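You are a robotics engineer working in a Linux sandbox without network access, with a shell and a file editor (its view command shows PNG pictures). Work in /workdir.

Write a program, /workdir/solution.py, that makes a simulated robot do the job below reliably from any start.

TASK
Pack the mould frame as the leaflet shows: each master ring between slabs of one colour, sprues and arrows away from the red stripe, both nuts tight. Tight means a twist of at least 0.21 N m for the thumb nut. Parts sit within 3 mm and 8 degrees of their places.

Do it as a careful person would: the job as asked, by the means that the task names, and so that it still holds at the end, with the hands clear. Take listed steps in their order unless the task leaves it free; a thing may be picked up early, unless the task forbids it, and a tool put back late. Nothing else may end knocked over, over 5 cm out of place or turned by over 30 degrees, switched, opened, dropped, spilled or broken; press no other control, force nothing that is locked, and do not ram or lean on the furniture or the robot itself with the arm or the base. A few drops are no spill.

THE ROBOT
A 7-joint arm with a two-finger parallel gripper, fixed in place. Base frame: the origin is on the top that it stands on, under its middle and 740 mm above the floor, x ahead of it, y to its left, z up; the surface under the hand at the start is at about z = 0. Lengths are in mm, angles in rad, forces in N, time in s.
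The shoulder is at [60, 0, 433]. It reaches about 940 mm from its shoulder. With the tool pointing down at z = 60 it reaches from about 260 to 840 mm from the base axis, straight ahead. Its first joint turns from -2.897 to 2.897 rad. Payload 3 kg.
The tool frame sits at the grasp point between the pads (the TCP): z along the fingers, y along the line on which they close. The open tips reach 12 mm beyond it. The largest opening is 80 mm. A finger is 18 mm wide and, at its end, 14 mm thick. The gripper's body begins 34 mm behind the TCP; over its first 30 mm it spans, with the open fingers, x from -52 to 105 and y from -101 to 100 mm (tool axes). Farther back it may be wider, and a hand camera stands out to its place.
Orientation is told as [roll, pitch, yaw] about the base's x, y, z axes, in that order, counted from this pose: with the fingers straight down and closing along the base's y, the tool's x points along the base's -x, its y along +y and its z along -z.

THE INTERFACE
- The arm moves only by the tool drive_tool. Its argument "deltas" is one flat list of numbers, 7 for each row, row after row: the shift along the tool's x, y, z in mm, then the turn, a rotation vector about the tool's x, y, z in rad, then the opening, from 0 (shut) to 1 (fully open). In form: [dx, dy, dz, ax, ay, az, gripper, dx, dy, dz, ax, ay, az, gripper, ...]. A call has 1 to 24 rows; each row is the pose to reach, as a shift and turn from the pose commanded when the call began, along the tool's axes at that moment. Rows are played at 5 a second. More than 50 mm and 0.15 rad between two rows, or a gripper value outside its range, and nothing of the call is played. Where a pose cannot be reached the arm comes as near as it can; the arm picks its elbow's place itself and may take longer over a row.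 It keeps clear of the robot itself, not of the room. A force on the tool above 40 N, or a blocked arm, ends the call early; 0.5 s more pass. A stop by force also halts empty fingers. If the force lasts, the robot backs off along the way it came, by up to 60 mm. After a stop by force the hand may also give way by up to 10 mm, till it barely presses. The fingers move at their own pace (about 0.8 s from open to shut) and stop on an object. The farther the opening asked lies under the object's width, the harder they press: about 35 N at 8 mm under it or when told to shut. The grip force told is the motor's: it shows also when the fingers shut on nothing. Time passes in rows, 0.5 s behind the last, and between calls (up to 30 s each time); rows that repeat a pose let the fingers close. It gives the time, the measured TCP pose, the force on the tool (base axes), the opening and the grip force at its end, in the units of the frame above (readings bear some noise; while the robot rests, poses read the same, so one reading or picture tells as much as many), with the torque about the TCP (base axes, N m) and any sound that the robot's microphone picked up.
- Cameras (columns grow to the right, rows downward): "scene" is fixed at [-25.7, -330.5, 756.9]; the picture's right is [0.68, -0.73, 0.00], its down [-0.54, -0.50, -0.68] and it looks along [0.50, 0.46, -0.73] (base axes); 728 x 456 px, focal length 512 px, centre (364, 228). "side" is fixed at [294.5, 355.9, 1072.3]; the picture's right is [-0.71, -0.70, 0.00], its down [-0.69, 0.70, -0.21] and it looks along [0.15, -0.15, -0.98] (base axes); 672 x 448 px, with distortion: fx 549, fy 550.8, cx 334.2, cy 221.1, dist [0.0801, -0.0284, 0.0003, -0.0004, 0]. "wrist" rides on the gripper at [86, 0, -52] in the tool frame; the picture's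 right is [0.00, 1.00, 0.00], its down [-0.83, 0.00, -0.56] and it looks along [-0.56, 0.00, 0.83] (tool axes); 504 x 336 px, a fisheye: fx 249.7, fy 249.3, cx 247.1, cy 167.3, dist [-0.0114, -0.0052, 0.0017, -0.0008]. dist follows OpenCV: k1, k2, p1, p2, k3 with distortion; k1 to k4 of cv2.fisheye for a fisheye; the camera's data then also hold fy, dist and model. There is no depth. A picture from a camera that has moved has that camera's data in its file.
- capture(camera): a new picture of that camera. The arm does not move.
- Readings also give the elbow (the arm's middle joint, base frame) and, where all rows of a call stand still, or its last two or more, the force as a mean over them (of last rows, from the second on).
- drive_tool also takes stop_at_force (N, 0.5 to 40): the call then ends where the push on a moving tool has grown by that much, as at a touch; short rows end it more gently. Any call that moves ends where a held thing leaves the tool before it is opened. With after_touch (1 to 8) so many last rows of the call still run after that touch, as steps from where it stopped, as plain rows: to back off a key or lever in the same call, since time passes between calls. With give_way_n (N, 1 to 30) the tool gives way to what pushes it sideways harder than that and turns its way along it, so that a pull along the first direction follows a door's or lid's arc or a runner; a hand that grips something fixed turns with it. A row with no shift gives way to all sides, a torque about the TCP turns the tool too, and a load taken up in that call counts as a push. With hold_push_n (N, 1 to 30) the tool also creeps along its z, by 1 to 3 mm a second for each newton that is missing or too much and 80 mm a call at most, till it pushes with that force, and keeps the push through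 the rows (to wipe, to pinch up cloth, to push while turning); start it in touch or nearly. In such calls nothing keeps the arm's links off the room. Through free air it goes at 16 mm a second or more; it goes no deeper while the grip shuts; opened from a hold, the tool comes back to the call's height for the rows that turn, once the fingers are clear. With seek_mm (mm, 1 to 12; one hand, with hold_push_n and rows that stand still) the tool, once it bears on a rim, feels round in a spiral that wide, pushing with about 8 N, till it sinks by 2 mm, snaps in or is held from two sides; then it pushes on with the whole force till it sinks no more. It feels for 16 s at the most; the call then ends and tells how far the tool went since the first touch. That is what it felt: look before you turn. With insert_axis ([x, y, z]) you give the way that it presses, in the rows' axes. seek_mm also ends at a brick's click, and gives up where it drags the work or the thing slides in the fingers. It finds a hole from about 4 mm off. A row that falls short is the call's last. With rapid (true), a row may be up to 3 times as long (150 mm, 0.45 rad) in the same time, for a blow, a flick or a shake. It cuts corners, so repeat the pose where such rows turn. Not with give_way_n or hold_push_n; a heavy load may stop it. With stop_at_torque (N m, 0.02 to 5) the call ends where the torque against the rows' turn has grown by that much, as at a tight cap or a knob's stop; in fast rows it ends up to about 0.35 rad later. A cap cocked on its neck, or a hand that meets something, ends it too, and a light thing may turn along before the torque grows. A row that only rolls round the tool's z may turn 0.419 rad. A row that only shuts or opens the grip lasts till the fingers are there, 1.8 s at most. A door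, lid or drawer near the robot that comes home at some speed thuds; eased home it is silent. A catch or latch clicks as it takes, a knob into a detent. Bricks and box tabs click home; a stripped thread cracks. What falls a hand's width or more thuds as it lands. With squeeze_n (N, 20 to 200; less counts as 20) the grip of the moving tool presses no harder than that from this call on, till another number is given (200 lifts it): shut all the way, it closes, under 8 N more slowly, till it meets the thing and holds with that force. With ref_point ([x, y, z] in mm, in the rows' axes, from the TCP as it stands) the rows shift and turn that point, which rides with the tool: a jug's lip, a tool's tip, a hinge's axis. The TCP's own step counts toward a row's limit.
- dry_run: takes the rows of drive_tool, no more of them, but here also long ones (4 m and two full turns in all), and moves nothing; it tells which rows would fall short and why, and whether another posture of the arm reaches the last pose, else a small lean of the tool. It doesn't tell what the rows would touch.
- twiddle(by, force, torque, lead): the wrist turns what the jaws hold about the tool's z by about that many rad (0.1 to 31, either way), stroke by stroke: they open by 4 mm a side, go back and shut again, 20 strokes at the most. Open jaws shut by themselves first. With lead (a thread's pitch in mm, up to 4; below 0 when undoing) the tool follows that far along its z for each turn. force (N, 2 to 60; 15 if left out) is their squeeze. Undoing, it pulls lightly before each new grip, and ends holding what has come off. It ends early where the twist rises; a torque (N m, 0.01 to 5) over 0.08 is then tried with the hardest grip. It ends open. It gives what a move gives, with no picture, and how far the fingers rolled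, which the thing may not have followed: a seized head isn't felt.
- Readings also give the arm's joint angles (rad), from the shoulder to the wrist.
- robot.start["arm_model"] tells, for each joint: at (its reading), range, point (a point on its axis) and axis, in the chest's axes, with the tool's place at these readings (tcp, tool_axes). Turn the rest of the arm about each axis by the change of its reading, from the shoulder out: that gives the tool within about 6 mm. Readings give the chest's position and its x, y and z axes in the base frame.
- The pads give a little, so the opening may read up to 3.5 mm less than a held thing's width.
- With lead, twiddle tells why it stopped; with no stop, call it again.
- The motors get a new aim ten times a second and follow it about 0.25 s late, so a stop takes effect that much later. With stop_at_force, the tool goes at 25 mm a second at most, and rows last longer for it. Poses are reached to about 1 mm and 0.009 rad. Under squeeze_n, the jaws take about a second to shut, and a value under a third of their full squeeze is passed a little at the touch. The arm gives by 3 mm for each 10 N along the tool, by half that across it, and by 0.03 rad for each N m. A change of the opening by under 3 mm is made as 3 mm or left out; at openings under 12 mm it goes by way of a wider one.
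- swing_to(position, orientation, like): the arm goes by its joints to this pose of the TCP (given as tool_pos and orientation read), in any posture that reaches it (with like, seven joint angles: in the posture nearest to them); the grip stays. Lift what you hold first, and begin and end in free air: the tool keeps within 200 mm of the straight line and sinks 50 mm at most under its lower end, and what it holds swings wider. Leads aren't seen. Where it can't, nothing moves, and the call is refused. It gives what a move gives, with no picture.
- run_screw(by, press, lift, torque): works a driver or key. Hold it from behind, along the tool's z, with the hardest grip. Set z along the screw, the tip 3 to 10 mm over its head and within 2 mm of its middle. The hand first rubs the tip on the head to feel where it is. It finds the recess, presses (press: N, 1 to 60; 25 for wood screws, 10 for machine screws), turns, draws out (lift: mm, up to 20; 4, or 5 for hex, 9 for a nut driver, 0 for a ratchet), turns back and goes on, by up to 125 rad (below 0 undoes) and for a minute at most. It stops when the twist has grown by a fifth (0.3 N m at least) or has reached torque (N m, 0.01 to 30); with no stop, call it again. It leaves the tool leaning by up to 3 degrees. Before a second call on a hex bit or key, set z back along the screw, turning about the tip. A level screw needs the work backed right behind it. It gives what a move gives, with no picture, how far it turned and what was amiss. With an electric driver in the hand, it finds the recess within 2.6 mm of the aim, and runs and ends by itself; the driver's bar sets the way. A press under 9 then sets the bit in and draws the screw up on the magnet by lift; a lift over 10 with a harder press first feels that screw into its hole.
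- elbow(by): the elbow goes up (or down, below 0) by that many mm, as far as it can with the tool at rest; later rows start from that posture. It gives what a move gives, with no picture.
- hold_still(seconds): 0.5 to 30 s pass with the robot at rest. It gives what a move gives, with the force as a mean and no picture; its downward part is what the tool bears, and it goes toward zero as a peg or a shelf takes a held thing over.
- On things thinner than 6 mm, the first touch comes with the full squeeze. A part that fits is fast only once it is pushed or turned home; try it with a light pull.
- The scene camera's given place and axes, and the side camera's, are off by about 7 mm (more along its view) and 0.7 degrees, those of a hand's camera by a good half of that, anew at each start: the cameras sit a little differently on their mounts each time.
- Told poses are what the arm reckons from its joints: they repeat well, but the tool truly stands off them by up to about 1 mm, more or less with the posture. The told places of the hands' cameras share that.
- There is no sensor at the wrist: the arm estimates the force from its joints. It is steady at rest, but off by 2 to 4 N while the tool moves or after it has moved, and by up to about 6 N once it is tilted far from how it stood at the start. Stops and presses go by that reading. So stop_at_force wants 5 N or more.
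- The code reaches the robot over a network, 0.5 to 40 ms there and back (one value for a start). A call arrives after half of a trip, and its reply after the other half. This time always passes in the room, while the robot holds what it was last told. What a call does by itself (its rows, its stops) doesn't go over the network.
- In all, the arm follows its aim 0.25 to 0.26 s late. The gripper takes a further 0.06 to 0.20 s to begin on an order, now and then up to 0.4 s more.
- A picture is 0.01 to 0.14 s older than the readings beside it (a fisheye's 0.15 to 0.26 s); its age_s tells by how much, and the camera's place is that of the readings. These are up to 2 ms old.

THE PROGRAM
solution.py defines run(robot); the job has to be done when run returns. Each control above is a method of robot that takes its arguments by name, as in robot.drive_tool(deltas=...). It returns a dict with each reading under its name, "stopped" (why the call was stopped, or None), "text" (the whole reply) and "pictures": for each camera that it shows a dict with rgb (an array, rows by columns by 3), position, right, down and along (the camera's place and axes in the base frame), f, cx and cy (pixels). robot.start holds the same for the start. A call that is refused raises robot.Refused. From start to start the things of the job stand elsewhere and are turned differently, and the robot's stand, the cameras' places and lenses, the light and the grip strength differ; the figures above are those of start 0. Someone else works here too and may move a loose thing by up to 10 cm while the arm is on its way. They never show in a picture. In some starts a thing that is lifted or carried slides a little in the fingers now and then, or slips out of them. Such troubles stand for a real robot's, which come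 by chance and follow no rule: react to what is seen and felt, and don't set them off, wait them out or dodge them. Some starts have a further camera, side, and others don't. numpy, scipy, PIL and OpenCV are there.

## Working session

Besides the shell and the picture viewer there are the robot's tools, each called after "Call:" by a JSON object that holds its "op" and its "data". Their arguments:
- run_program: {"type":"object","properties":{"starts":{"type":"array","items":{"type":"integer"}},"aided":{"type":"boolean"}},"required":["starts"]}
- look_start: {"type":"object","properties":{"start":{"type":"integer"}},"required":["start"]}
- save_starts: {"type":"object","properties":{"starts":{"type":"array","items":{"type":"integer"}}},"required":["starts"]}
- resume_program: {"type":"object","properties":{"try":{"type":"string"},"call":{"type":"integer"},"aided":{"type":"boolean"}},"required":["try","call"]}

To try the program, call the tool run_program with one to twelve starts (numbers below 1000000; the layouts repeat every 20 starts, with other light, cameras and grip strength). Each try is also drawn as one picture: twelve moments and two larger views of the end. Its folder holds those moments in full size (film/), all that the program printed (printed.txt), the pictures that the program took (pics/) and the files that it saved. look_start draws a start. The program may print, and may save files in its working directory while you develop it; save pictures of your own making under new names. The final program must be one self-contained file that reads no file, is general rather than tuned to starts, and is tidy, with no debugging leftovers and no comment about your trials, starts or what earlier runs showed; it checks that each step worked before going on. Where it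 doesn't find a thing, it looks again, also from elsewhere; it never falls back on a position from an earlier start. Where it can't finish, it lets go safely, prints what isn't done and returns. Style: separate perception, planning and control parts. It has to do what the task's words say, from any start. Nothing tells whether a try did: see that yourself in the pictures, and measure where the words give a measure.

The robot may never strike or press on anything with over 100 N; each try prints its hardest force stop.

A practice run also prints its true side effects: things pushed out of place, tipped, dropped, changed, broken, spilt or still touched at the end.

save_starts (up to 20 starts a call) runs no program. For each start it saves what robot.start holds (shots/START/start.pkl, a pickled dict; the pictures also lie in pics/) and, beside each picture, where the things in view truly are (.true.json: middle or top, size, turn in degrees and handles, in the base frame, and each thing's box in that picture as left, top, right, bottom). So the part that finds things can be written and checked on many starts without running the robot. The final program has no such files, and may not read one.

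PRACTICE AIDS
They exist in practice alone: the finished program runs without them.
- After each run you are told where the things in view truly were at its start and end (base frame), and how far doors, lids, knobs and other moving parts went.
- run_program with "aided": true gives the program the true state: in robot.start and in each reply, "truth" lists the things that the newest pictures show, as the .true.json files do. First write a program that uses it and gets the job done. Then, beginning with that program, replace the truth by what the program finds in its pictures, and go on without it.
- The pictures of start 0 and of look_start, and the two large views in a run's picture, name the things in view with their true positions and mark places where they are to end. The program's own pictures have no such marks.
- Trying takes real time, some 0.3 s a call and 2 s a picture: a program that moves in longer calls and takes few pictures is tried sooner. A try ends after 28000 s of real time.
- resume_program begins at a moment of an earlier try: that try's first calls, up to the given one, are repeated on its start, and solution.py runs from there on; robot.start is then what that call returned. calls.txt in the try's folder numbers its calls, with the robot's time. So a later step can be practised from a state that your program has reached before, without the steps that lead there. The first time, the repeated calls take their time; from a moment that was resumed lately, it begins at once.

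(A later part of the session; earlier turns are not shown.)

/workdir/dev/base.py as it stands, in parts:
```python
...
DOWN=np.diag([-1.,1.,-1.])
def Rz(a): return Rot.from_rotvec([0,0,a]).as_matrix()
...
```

Call:
{"op": "run_program", "data": {"starts": [0], "aided": true}}

```text
start 0: the program ran to its end; ended at 61 s after 57 calls; force stops 0; side effects: none; picture: runs/002_start0/film.png
truly, at the start (base frame, mm): guide pin middle [744.0, 278.0, 23.0], turned 43.0 degrees; guide pin middle [700.0, 237.0, 23.0], turned 43.0 degrees; window frame middle [235.0, 15.0, 6.0], turned -135.0 degrees; window frame middle [333.0, -85.0, 6.0], turned -129.0 degrees; pink rubber bed middle [508.0, 389.0, 6.0], turned -99.0 degrees; pink rubber cover middle [682.0, 325.0, 6.0], turned -137.0 degrees; master ring middle [441.0, 310.0, 5.0], turned 104.0 degrees; orange rubber bed middle [631.0, 390.0, 6.0], turned -138.0 degrees; orange rubber cover middle [749.0, 405.0, 6.0], turned -162.0 degrees; master ring middle [414.0, 234.0, 5.0], turned 135.0 degrees; blue rubber bed middle [539.0, 505.0, 6.0], turned -168.0 degrees; blue rubber cover middle [623.0, 258.0, 6.0], turned -133.0 degrees; master ring middle [364.0, 172.0, 5.0], turned 105.0 degrees; press plate middle [592.0, 69.0, 14.0], turned -133.0 degrees; thumb nut middle [482.0, -88.0, 8.0], turned 61.0 degrees; thumb nut middle [409.0, -151.0, 8.0], turned 82.0 degrees
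truly, at the end (base frame, mm): guide pin middle [744.0, 278.0, 23.0], turned 43.0 degrees; guide pin middle [700.0, 237.0, 23.0], turned 43.0 degrees; window frame middle [235.0, 15.0, 6.0], turned -135.0 degrees; window frame middle [333.0, -85.0, 6.0], turned -129.0 degrees; pink rubber bed middle [508.0, 389.0, 6.0], turned -99.0 degrees; pink rubber cover middle [682.0, 325.0, 6.0], turned -137.0 degrees; master ring middle [441.0, 310.0, 5.0], turned 104.0 degrees; orange rubber bed middle [631.0, 390.0, 6.0], turned -138.0 degrees; orange rubber cover middle [749.0, 405.0, 6.0], turned -162.0 degrees; master ring middle [414.0, 234.0, 5.0], turned 135.0 degrees; blue rubber bed middle [539.0, 505.0, 6.0], turned -168.0 degrees; blue rubber cover middle [623.0, 258.0, 6.0], turned -133.0 degrees; master ring middle [364.0, 172.0, 5.0], turned 105.0 degrees; press plate middle [592.0, 69.0, 14.0], turned -133.0 degrees; thumb nut middle [482.0, -88.0, 8.0], turned 61.0 degrees; thumb nut middle [409.0, -151.0, 8.0], turned 82.0 degrees
]
shot nut real 0.6
move [560  90 120] err [-0.7  0.9 -0.3] [-0.0014 -0.0015 -0.0015] F [0.2, 0.1, 1.5] [0.13, -0.08, -0.11] g 79.9 0.0 t 30.7 real 0.8 None []
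shot plate real 0.8
move [592  69  70] err [ 0.  -1.1 -0.3] [-0.0014 -0.0015 -0.0015] F [-0.2, 1.0, 0.0] [-0.12, -0.07, -0.06] g 79.9 0.1 t 31.9 real 0.3 None []
shot plate real 0.7
move [722 257 100] err [0.7 1.2 0.1] [ 0.      0.0071 -0.0016] F [0.5, -0.3, 0.3] [0.07, 0.11, -0.01] g 79.9 0.1 t 33.8 real 0.5 None []
shot pins real 0.7
move [722 257  60] err [-0.6 -0.5 -0.1] [ 0.0007 -0.0035  0.0014] F [1.1, 1.4, 0.3] [-0.09, 0.16, 0.12] g 79.9 0.1 t 35.0 real 0.4 None []
shot pins real 0.6
move [682 325  60] err [ 0.3 -0.3  0.3] [ 0.0007 -0.0035  0.0014] F [1.1, 0.3, 0.5] [-0.07, 0.04, 0.09] g 79.9 0.0 t 36.3 real 0.4 None []
shot cover real 0.8
move [631 390  35] err [-0.4  0.3 -0.2] [-0.0027  0.003   0.0038] F [0.5, 0.5, 0.9] [0.16, -0.03, -0.03] g 79.9 0.1 t 37.7 real 0.5 None []
shot bed real 0.7
move [414 234  60] err [-0.2  0.8 -0.6] [ 0.0035  0.0035 -0.0016] F [1.5, 1.3, 1.9] [-0.17, 0.03, 0.11] g 79.9 0.0 t 39.8 real 0.7 None []
shot ring real 0.7
move [414 234  25] err [-0.1 -0.1  0.2] [-0.0035 -0.0007 -0.0016] F [0.2, 0.8, 0.9] [-0.05, -0.09, -0.05] g 79.9 0.0 t 40.8 real 0.4 None []
shot ring real 0.6
move [414 234  80] err [ 0.1 -0.1 -0.2] [ 0.0007 -0.0049  0.0036] F [0.4, 1.8, -0.3] [-0.12, -0.18, -0.07] g 79.9 0.1 t 44.2 real 1.3 None []
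shot ring real 0.9
move [414 234  30] err [-0.1 -0.4 -0.2] [0.0049 0.0007 0.0016] F [0.7, 0.3, 0.8] [0.09, 0.14, 0.0] g 79.9 0.0 t 45.4 real 0.4 None []
shot ring real 0.7
move [414 234 200] err [-0.3  0.   0.4] [0.0014 0.0014 0.    ] F [0.8, 1.4, 0.2] [-0.15, 0.02, -0.14] g 79.9 0.1 t 47.0 real 0.7 None []
move [500 100 230] err [-0.5  0.6  1. ] [-0.0014 -0.0014 -0.0066] F [-0.2, 0.8, 1.0] [0.0, -0.02, -0.01] g 79.9 0.1 t 50.3 real 1.1 None []
shot leaflet real 0.9
move [450 100 260] err [0.2 0.1 0. ] [-0.005  -0.      0.0002] F [0.6, 1.2, 0.7] [-0.03, 0.07, -0.06] g 79.9 0.1 t 54.7 real 1.3 None []
move [350   0 260] err [-0.4 -0.4 -0.9] [ 0.002  -0.004   0.0056] F [-0.6, 1.5, 0.5] [-0.2, -0.04, -0.01] g 79.9 0.1 t 58.2 real 1.0 None []
shot stand real 1.1
move [350   0 260] err [0.4 0.4 0.2] [-0.     0.002 -0.   ] F [-0.4, 0.8, 0.5] [-0.1, -0.13, -0.04] g 0.0 27.3 t 59.6 real 0.4 None []
shot shut real 0.7
move [350   0 260] err [-0.3 -0.3  0.4] [0. 0. 0.] F [-0.2, 0.7, 0.7] [-0.08, -0.02, 0.0] g 40.0 0.0 t 61.4 real 0.5 None []
shot half real 0.8
```

```bash
cd /workdir; ls runs/002_start0 runs/002_start0/*/ | head -70 | tr '\n' ' '; sed -n 2,48p runs/002_start0/printed.txt | cut -c1-600; head -5 runs/002_start0/calls.txt | cut -c1-200
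```

```text
runs/002_start0: calls.txt film film.png pics printed.txt shots.pkl solution.py  runs/002_start0/film/: 00_0s.png 01_5s.png 02_13s.png 03_19s.png 04_25s.png 05_31s.png 06_31s.png 07_36s.png 08_44s.png 09_50s.png 10_58s.png 11_61s.png  runs/002_start0/pics/: 000_scene.json 000_scene.png 000_side.json 000_side.png 000_wrist.json 000_wrist.png 003_wrist.json 003_wrist.png 006_wrist.json 006_wrist.png 008_wrist.json 008_wrist.png 010_wrist.json 010_wrist.png 013_wrist.json 013_wrist.png 015_wrist.json 015_wrist.png 017_wrist.json 017_wrist.png 020_wrist.json 020_wrist.png 022_wrist.json 022_wrist.png 025_wrist.json 025_wrist.png 027_wrist.json 027_wrist.png 029_wrist.json 029_wrist.png 031_wrist.json 031_wrist.png 034_wrist.json 034_wrist.png 036_wrist.json 036_wrist.png 038_wrist.json 038_wrist.png 040_wrist.json 040_wrist.png 043_wrist.json 043_wrist.png 045_wrist.json 045_wrist.png 047_wrist.json 047_wrist.png move [420   0 300] err [0.  0.3 0.3] [-0.      0.0057  0.0004] F [-0.9, 0.0, 0.4] [0.07, -0.14, 0.03] g 79.9 0.0 t 2.1 real 0.7 None []
time: 2.1
tool_pos: [420.0, 0.3, 300.3]
orientation: [-0.004, 0.004, -0.785]
wrist_force: [-0.9, 0.0, 0.4]
ft_torque: [0.07, -0.14, 0.03]
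grip_width: 79.9
grip_force: 0.0
joint angles: [-0.33, -0.365, 0.365, 2.815, 0.202, 0.686, 0.641]
elbow: [31.2, 41.0, 756.1]
joints allow a turn about the tool's z of: [2.094, -5.236]
chest position: [-0.0, -0.0, 433.0]
chest axes: [[1.0, 0.0001, 0.0], [-0.0001, 1.0, 0.0], [0.0, 0.0, 1.0]]
dict_keys(['stopped', 'text', 'time', 'tool_pos', 'orientation', 'wrist_force', 'ft_torque', 'grip_width', 'grip_force', 'joint angles', 'elbow', "joints allow a turn about the tool's z of", 'chest position', 'chest axes', 'truth', 'pictures'])
move [512. 150. 150.] err [ 0.7 -0.1  0.1] [-0.0014 -0.0014  0.0014] F [-1.5, -0.8, 0.1] [0.03, -0.26, 0.07] g 79.9 0.0 t 4.0 real 0.6 None []
shot base real 0.8
taken dict_keys(['stopped', 'text', 'taken', 'truth', 'pictures']) {'position': array([452.1, 212.4, 202.4]), 'right': array([0.7065, 0.7077, 0.0014]), 'down': array([ 0.5841, -0.5842,  0.5635]), 'along': array([ 0.3996, -0.3973, -0.8262]), 'f': 249.7, 'cx': 247.1, 'cy': 167.3, 'fy': 249.3, 'dist': array([-0.0114, -0.0052,  0.0017, -0.0008]), 'model': 'fisheye', 'age_s': 0.194}
move [512. 150.  80.] err [0.1 0.2 0. ] [-0.0014 -0.0014  0.0014] F [0.7, 0.5, 2.3] [-0.03, -0.02, 0.02] g 79.9 0.1 t 5.2 real 0.4 None []
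shot base real 0.8
move [580.6 218.6  80. ] err [0.72 0.02 0.7 ] [ 0.0028 -0.     -0.0066] F [-0.6, 0.8, 0.6] [-0.02, -0.13, 0.05] g 79.9 0.1 t 6.6 real 0.6 None []
shot baseL real 0.7
move [580.6 218.6  80. ] err [-0.28 -0.18 -0.1 ] [-0.0021 -0.0021  0.0036] F [-0.7, 0.9, 0.5] [-0.06, -0.07, 0.03] g 79.9 0.0 t 10.0 real 0.9 None []
shot baseL real 0.7
move [580.6 218.6  80. ] err [-0.28  0.12 -0.4 ] [ 0.0007 -0.0021 -0.0002] F [-1.8, 1.4, 1.5] [-0.05, -0.19, 0.17] g 79.9 0.1 t 13.3 real 0.9 None []
shot baseL real 0.9
move [512. 150.  80.] err [-0.3 -0.3  0.6] [ 0.0007  0.0035 -0.0002] F [0.9, 1.4, 1.0] [-0.17, 0.19, 0.0] g 79.9 0.0 t 14.7 real 0.4 None []
shot base real 0.6
move [443.4  81.4  80. ] err [0.18 0.08 0.  ] [ 0.0028 -0.     -0.0002] F [-0.1, 0.7, 1.2] [0.02, -0.04, 0.01] g 79.9 0.0 t 16.1 real 0.4 None []
shot baseR real 0.6
move [443.4  81.4  80. ] err [ 0.98 -0.52  0.  ] [-0.0064  0.0007 -0.0014] F [0.0, 1.4, 1.3] [-0.15, -0.01, 0.01] g 79.9 0.0 t 19.4 real 0.9 None []
shot baseR real 0.8
move [443.4  81.4  80. ] err [-0.72  0.68 -0.8 ] [ 0.0035 -0.0064  0.0034] F [-1.8, 1.8, 0.8] [-0.15, -0.17, 0.01] g 79.9 0.0 t 22.8 real 1.0 None []
shot baseR real 0.7
move [333 -85 100] err [-0.2 -0.2  1. ] [-0.0032  0.0039 -0.0033] F [0.7, 0.7, 1.7] [0.15, 0.17, 0.09] g 79.9 0.0 t 24.8 real 0.7 None []
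shot frame real 0.9
move [333 -85  50] err [-0.2  0.1  0. ] [0.     0.     0.0047] F [0.0, 1.3, 1.7] [-0.04, 0.09, 0.1] g 79.9 0.1 t 26.0 real 0.4 None []
shot frame real 0.7
move [ 409 -151   60] err [-0.1  0.  -0.4] [ 0.0064  0.0035 -0.0056] F [-1.2, 2.0, 0.5] [-0.04, -0.22, -0.01] g 79.9 0.0 t 27.3 real 0.5 None []
shot nut real 0.7
move [ 409 -151   35] err [ 0.5 -0.7  0. ] [-0.0014 -0.0028  0.0034] F [-0.3, 1.8, 2.1] [-0.05, -0.16, 0.1] g 79.9 0.0 t 28.3 real 0.3 None []
shot nut real 0.6
move [560  90 120] err [-0.7  0.9 -0.3] [-0.0014 -0.0015 -0.0015] F [0.2, 0.1, 1.5] [0.13, -0.08, -0.11] g 79.9 0.0 t 30.7 real 0.8 None []
shot plate real 0.8
move [592  69  70] err [ 0.  -1.1 -0.3] [-0.0014 -0.0015 -0.0015] F [-0.2, 1.0, 0.0] [-0.12, -0.07, -0.06] g 79.9 0.1 t 31.9 real 0.3 None []
shot plate real 0.7
move [722 257 100] err [0.7 1.2 0.1] [ 0.      0.0071 -0.0016] F [0.5, -0.3, 0.3] [0.07, 0.11, -0.01] g 79.9 0.1 t 33.8 real 0.5 None []
shot pins real 0.7
1 2.1 s drive_tool
2 4.0 s drive_tool
3 4.1 s capture
4 5.2 s drive_tool
5 5.2 s capture
```

```bash
cd /workdir; cat > dev/util.py <<'E'
import numpy as np, cv2, pickle
def sheet(ims,cols,path,scale=1):
    h=max(i.shape[0] for i in ims); w=max(i.shape[1] for i in ims)
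    rows=(len(ims)+cols-1)//cols
    S=np.zeros((rows*h,cols*w,3),np.uint8)
    for k,i in enumerate(ims):
        if i.ndim==2: i=np.dstack([i]*3)
        S[k//cols*h:k//cols*h+i.shape[0],k%cols*w:k%cols*w+i.shape[1]]=np.clip(i,0,255)
    if scale!=1: S=cv2.resize(S,None,fx=scale,fy=scale,interpolation=cv2.INTER_CUBIC if scale>1 else cv2.INTER_AREA)
    cv2.imwrite(path,S[:,:,::-1])
E
python3 -c "
import sys; sys.path.insert(0,'dev')
from util import *
S=pickle.load(open('runs/002_start0/shots.pkl','rb'))
I=[d['pictures']['wrist']['rgb'] for n,d in S]
sheet(I[:12],4,'tmp/a.png'); sheet(I[12:24],4,'tmp/b.png'); sheet(I[24:],3,'tmp/c.png')
print(S[1][1]['truth'])
"
```

```text
[{'name': 'guide pin', 'centre': [744.0, 278.0, 23.0], 'size': [8.0, 8.0, 38.0], 'yaw': 43.0, 'tilt': 0, 'foot_top_z': [4.0, 42.0]}, {'name': 'guide pin', 'centre': [700.0, 237.0, 23.0], 'size': [8.0, 8.0, 38.0], 'yaw': 43.0, 'tilt': 0, 'foot_top_z': [4.0, 42.0]}, {'name': 'window frame', 'centre': [235.0, 15.0, 6.0], 'size': [222.0, 86.0, 12.0], 'yaw': -135.0, 'tilt': 0, 'foot_top_z': [0.0, 12.0]}, {'name': 'window frame', 'centre': [333.0, -85.0, 6.0], 'size': [222.0, 86.0, 12.0], 'yaw': -129.0, 'tilt': 0, 'foot_top_z': [0.0, 12.0]}, {'name': 'pink rubber bed', 'centre': [508.0, 389.0, 6.0], 'size': [45.0, 61.0, 12.0], 'yaw': -99.0, 'tilt': 0, 'foot_top_z': [0.0, 12.0]}, {'name': 'pink rubber cover', 'centre': [682.0, 325.0, 6.0], 'size': [45.0, 61.0, 12.0], 'yaw': -137.0, 'tilt': 0, 'foot_top_z': [0.0, 12.0]}, {'name': 'master ring', 'centre': [441.0, 310.0, 5.0], 'size': [23.0, 48.0, 9.0], 'yaw': 104.0, 'tilt': 0, 'foot_top_z': [0.0, 9.0]}, {'name': 'orange rubber bed', 'centre': [631.0, 390.0, 6.0], 'size': [45.0, 61.0, 12.0], 'yaw': -138.0, 'tilt': 0, 'foot_top_z': [0.0, 12.0]}, {'name': 'orange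 rubber cover', 'centre': [749.0, 405.0, 6.0], 'size': [45.0, 61.0, 12.0], 'yaw': -162.0, 'tilt': 0, 'foot_top_z': [0.0, 12.0]}, {'name': 'master ring', 'centre': [414.0, 234.0, 5.0], 'size': [23.0, 48.0, 9.0], 'yaw': 135.0, 'tilt': 0, 'foot_top_z': [0.0, 9.0]}, {'name': 'blue rubber bed', 'centre': [539.0, 505.0, 6.0], 'size': [45.0, 61.0, 12.0], 'yaw': -168.0, 'tilt': 0, 'foot_top_z': [0.0, 12.0]}, {'name': 'blue rubber cover', 'centre': [623.0, 258.0, 6.0], 'size': [45.0, 61.0, 12.0], 'yaw': -133.0, 'tilt': 0, 'foot_top_z': [0.0, 12.0]}, {'name': 'master ring', 'centre': [364.0, 172.0, 5.0], 'size': [23.0, 48.0, 9.0], 'yaw': 105.0, 'tilt': 0, 'foot_top_z': [0.0, 9.0]}, {'name': 'press plate', 'centre': [592.0, 69.0, 14.0], 'size': [222.0, 86.0, 28.0], 'yaw': -133.0, 'tilt': 0, 'foot_top_z': [0.0, 28.0]}, {'name': 'thumb nut', 'centre': [482.0, -88.0, 8.0], 'size': [30.0, 30.0, 16.0], 'yaw': 61.0, 'tilt': 0, 'foot_top_z': [0.0, 16.0]}, {'name': 'thumb nut', 'centre': [409.0, -151.0, 8.0], 'size': [30.0, 30.0, 16.0], 'yaw': 82.0, 'tilt': 0, 'foot_top_z': [0.0, 16.0]}]
```

View /workdir/tmp/a.png

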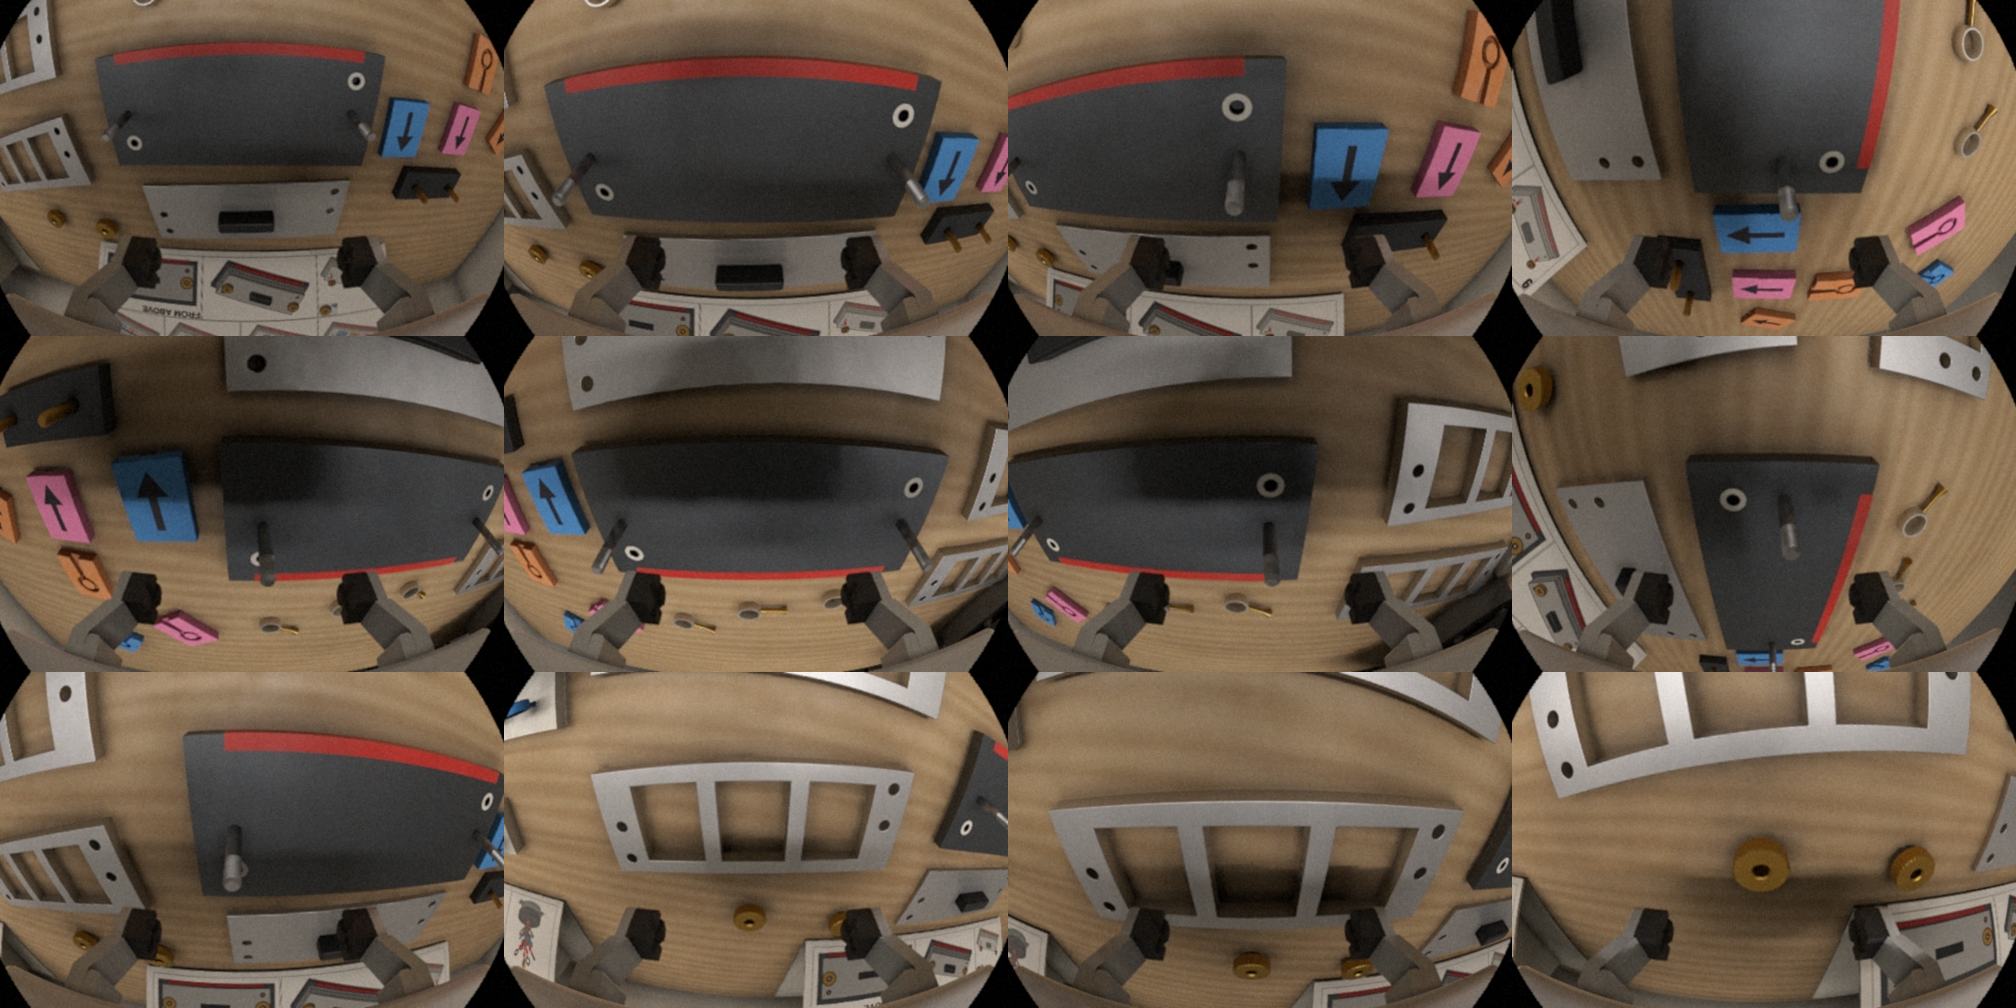

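View /workdir/tmp/b.png

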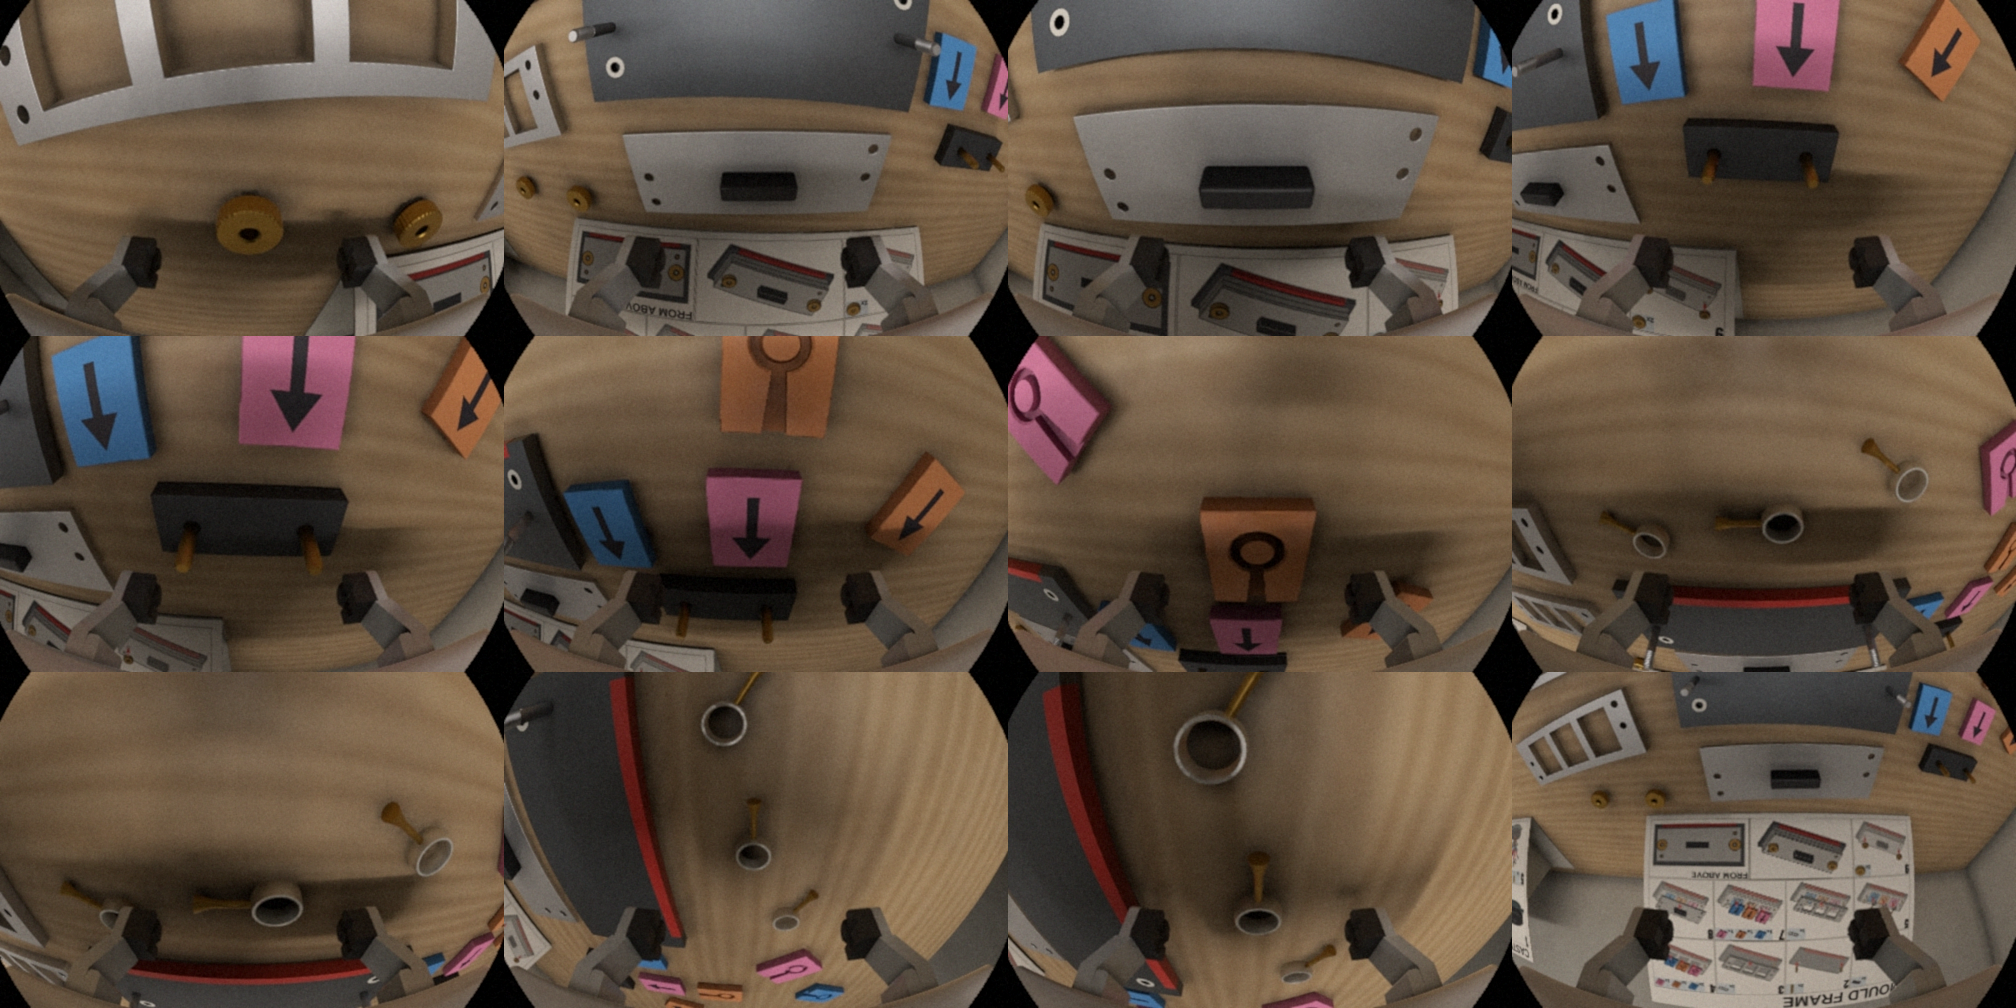

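View /workdir/tmp/c.png

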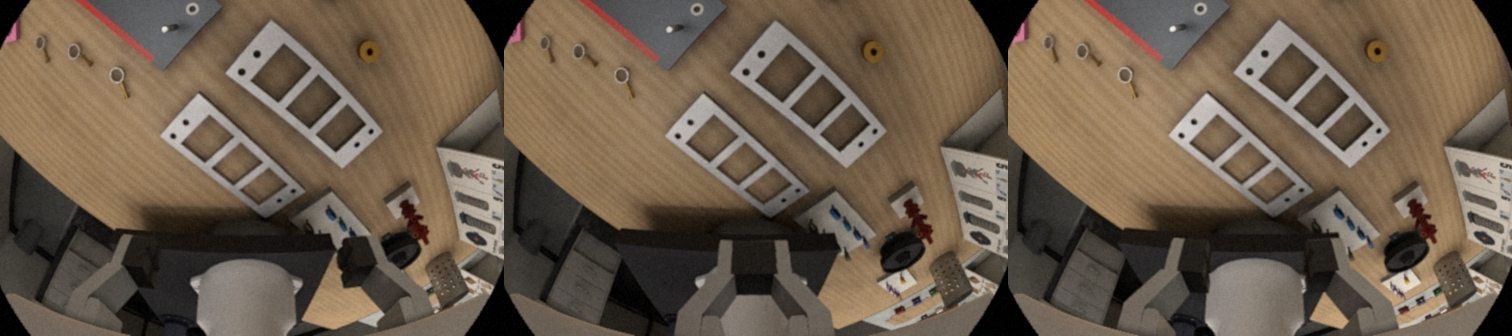

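```bash
cd /workdir; cat > tmp/t1.py <<'E'
import sys,re; sys.path.insert(0,'dev')
from util import *
from base import *
np.set_printoptions(suppress=True,precision=4,linewidth=150)
S=pickle.load(open('runs/002_start0/shots.pkl','rb'))
L=open('runs/002_start0/printed.txt').read().split('\n')
P=[]
for i,l in enumerate(L):
    if l.startswith('shot '):
        m=re.match(r'move \[(.*?)\] err \[(.*?)\]',L[i-1]); P.append(np.array(m[1].split(),float)+np.array(m[2].split(),float))
for p,(n,d) in list(zip(P,S))[::2]:
    c=d['pictures']['wrist']; Rc=np.array([c['right'],c['down'],c['along']])
    print(n,Rc@(p-c['position']),c['age_s'])
for s in range(0,20,3):
    d=pickle.load(open(f'shots/{s}/start.pkl','rb'));c=d['pictures']['wrist']; Rc=np.array([c['right'],c['down'],c['along']])
    R=Rot.from_euler('xyz',d['orientation']).as_matrix()@DOWN
    print(s,Rc@(d['tool_pos']-c['position']),(Rc@R)[2],c['f'],c['cx'],c['cy'],c['dist'], d['arm_model']['point'][0], d['arm_model']['range'][6])
E
python3 tmp/t1.py
```

```text
base [-1.4906 42.4379 92.2573] 0.194
baseL [-1.1122 42.3445 92.2784] 0.212
baseL [ 1.5181 41.4168 91.7536] 0.213
baseR [ 1.6477 41.5549 91.7764] 0.198
baseR [-1.5805 42.2752 92.4328] 0.21
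frame [-1.4746 42.5552 92.3409] 0.217
nut [-1.5723 42.5938 92.3276] 0.2
plate [-1.6286 42.4419 92.4252] 0.198
pins [-1.1991 42.6916 92.2064] 0.195
bed [-1.0684 42.4002 92.5226] 0.213
ring [-1.4368 42.1304 92.2727] 0.219
ring [-0.3307 40.6393 91.4687] 0.199
stand [ 1.518  42.4709 92.3924] 0.213
half [ 1.5568 42.3961 92.4196] 0.219
0 [-1.619  41.3393 91.8235] [-0.5622  0.0009  0.8271] 249.7 247.1 167.3 [-0.0114 -0.0052  0.0017 -0.0008] [60.0, 0.0, 0.0] [-3.64774, 2.07694]
3 [ 0.3754 43.0758 92.7907] [-0.5624 -0.0008  0.8269] 249.7 247.1 167.3 [-0.0114 -0.0052  0.0017 -0.0008] [60.0, 0.0, 0.0] [-3.64774, 2.07694]
6 [-1.0633 42.5258 92.6276] [-0.5631 -0.0003  0.8264] 249.7 247.1 167.3 [-0.0114 -0.0052  0.0017 -0.0008] [60.0, 0.0, 0.0] [-3.64774, 2.07694]
9 [ 0.3891 42.7115 92.5816] [-0.5627 -0.0004  0.8267] 249.7 247.1 167.3 [-0.0114 -0.0052  0.0017 -0.0008] [60.0, 0.0, 0.0] [-3.64774, 2.07694]
12 [-0.7476 42.9022 92.696 ] [-0.5607  0.0012  0.828 ] 249.7 247.1 167.3 [-0.0114 -0.0052  0.0017 -0.0008] [60.0, 0.0, 0.0] [-3.64774, 2.07694]
15 [ 0.5964 41.163  91.2565] [-0.5615 -0.0009  0.8275] 249.7 247.1 167.3 [-0.0114 -0.0052  0.0017 -0.0008] [60.0, 0.0, 0.0] [-3.64774, 2.07694]
18 [ 0.8279 40.909  91.243 ] [-0.5618  0.0006  0.8273] 249.7 247.1 167.3 [-0.0114 -0.0052  0.0017 -0.0008] [60.0, 0.0, 0.0] [-3.64774, 2.07694]
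```

```bash
cd /workdir; cat >> tmp/t1.py <<'E'
print('---')
A=[];b=[]
for p,(n,d) in zip(P,S):
    c=d['pictures']['wrist']; Rc=np.array([c['right'],c['down'],c['along']])
    A.append(np.hstack([Rc.T,np.eye(3)])); b.append(p-c['position'])
x=np.linalg.lstsq(np.vstack(A),np.hstack(b),rcond=None)[0]; print(x)
print(np.c_[np.array(P),(np.hstack(b)-np.vstack(A)@x).reshape(-1,3)].round(2))
def proj(c,X):
    Rc=np.array([c['right'],c['down'],c['along']]); q=(X-c['position'])@Rc.T
    r=np.hypot(q[...,0],q[...,1])+1e-9; th=np.arctan2(r,q[...,2]); k=c['dist']
    td=th*(1+k[0]*th**2+k[1]*th**4+k[2]*th**6+k[3]*th**8)
    return np.stack([c['f']*td*q[...,0]/r+c['cx'],c['fy']*td*q[...,1]/r+c['cy']],-1)
def ortho(i,c0,yaw,z,w,h,sc):
    c=S[i][1]['pictures']['wrist']
    u,v=np.meshgrid((np.arange(int(w*sc))-w*sc/2)/sc,-(np.arange(int(h*sc))-h*sc/2)/sc)
    X=np.stack([u,v,0*u],-1)@Rz(np.radians(yaw)).T+[*c0,z]
    m=proj(c,X).astype(np.float32)
    im=cv2.remap(c['rgb'],m[...,0],m[...,1],cv2.INTER_CUBIC)
    im=(255*(im/255.)**0.65).astype(np.uint8)
    for x in np.arange(-200,200,10):
        for y in np.arange(-100,100,10):
            cv2.circle(im,(int(w*sc/2+x*sc),int(h*sc/2-y*sc)),2 if x%50==0 and y%50==0 else 1,(0,255,0),-1)
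    return im
sheet([ortho(1,[512,150],-135,12,270,130,3.5),ortho(9,[333,-85],-129,12,270,130,3.5),ortho(14,[592,69],-133,8,270,130,3.5),ortho(16,[722,257.5],-137,14,135,65,7),
np.hstack([ortho(18,[631,390],-138,12,60,76,6),ortho(17,[682,325],-137,12,56,76,6),ortho(22,[364,172],105,9,41,76,6)]),
np.hstack([ortho(17,[631,390],-138,12,60,76,6),ortho(11,[409,-151],-135,16,56,76,6),ortho(22,[414,234],135,4.5,41,76,6)])],2,'tmp/a.png')
E
python3 tmp/t1.py | sed -n '/---/,$p'
```

```text
---
[ 0.0986 42.5846 91.1223 -0.6662 -1.4541 -1.1293]
[[ 512.7   149.9   150.1    -0.09   -0.03    0.12]
 [ 512.1   150.2    80.      0.22    0.25    0.14]
 [ 581.32  218.62   80.7     0.12    0.29    0.04]
 [ 580.32  218.42   79.9    -0.01    0.16    0.06]
 [ 580.32  218.72   79.6     0.1     0.03   -0.04]
 [ 511.7   149.7    80.6    -0.17   -0.12   -0.19]
 [ 443.58   81.48   80.     -0.09    0.02   -0.  ]
 [ 444.38   80.88   80.     -0.     -0.22   -0.05]
 [ 442.68   82.08   79.2    -0.18   -0.06   -0.13]
 [ 332.8   -85.2   101.      0.14    0.04    0.2 ]
 [ 332.8   -84.9    50.      0.2    -0.18    0.1 ]
 [ 408.9  -151.     59.6    -0.19    0.02   -0.14]
 [ 409.5  -151.7    35.     -0.02   -0.2     0.14]
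 [ 559.3    90.9   119.7    -0.18   -0.04    0.14]
 [ 592.     67.9    69.7    -0.05   -0.22   -0.03]
 [ 722.7   258.2   100.1     0.22    0.09    0.09]
 [ 721.4   256.5    59.9     0.24    0.03    0.27]
 [ 682.3   324.7    60.3    -0.35   -0.21   -0.07]
 [ 630.6   390.3    34.8     0.22    0.2    -0.13]
 [ 413.8   234.8    59.4     0.05   -0.17   -0.02]
 [ 413.9   233.9    25.2    -0.23    0.18   -0.06]
 [ 414.1   233.9    79.8     0.02   -0.1    -0.05]
 [ 413.9   233.6    29.8    -0.04    0.17   -0.25]
 [ 499.5   100.6   231.     -0.06   -0.05    0.1 ]
 [ 349.6    -0.4   259.1     0.06    0.03    0.01]
 [ 350.4     0.4   260.2     0.      0.1    -0.18]
 [ 349.7    -0.3   260.4     0.09    0.     -0.06]]
```

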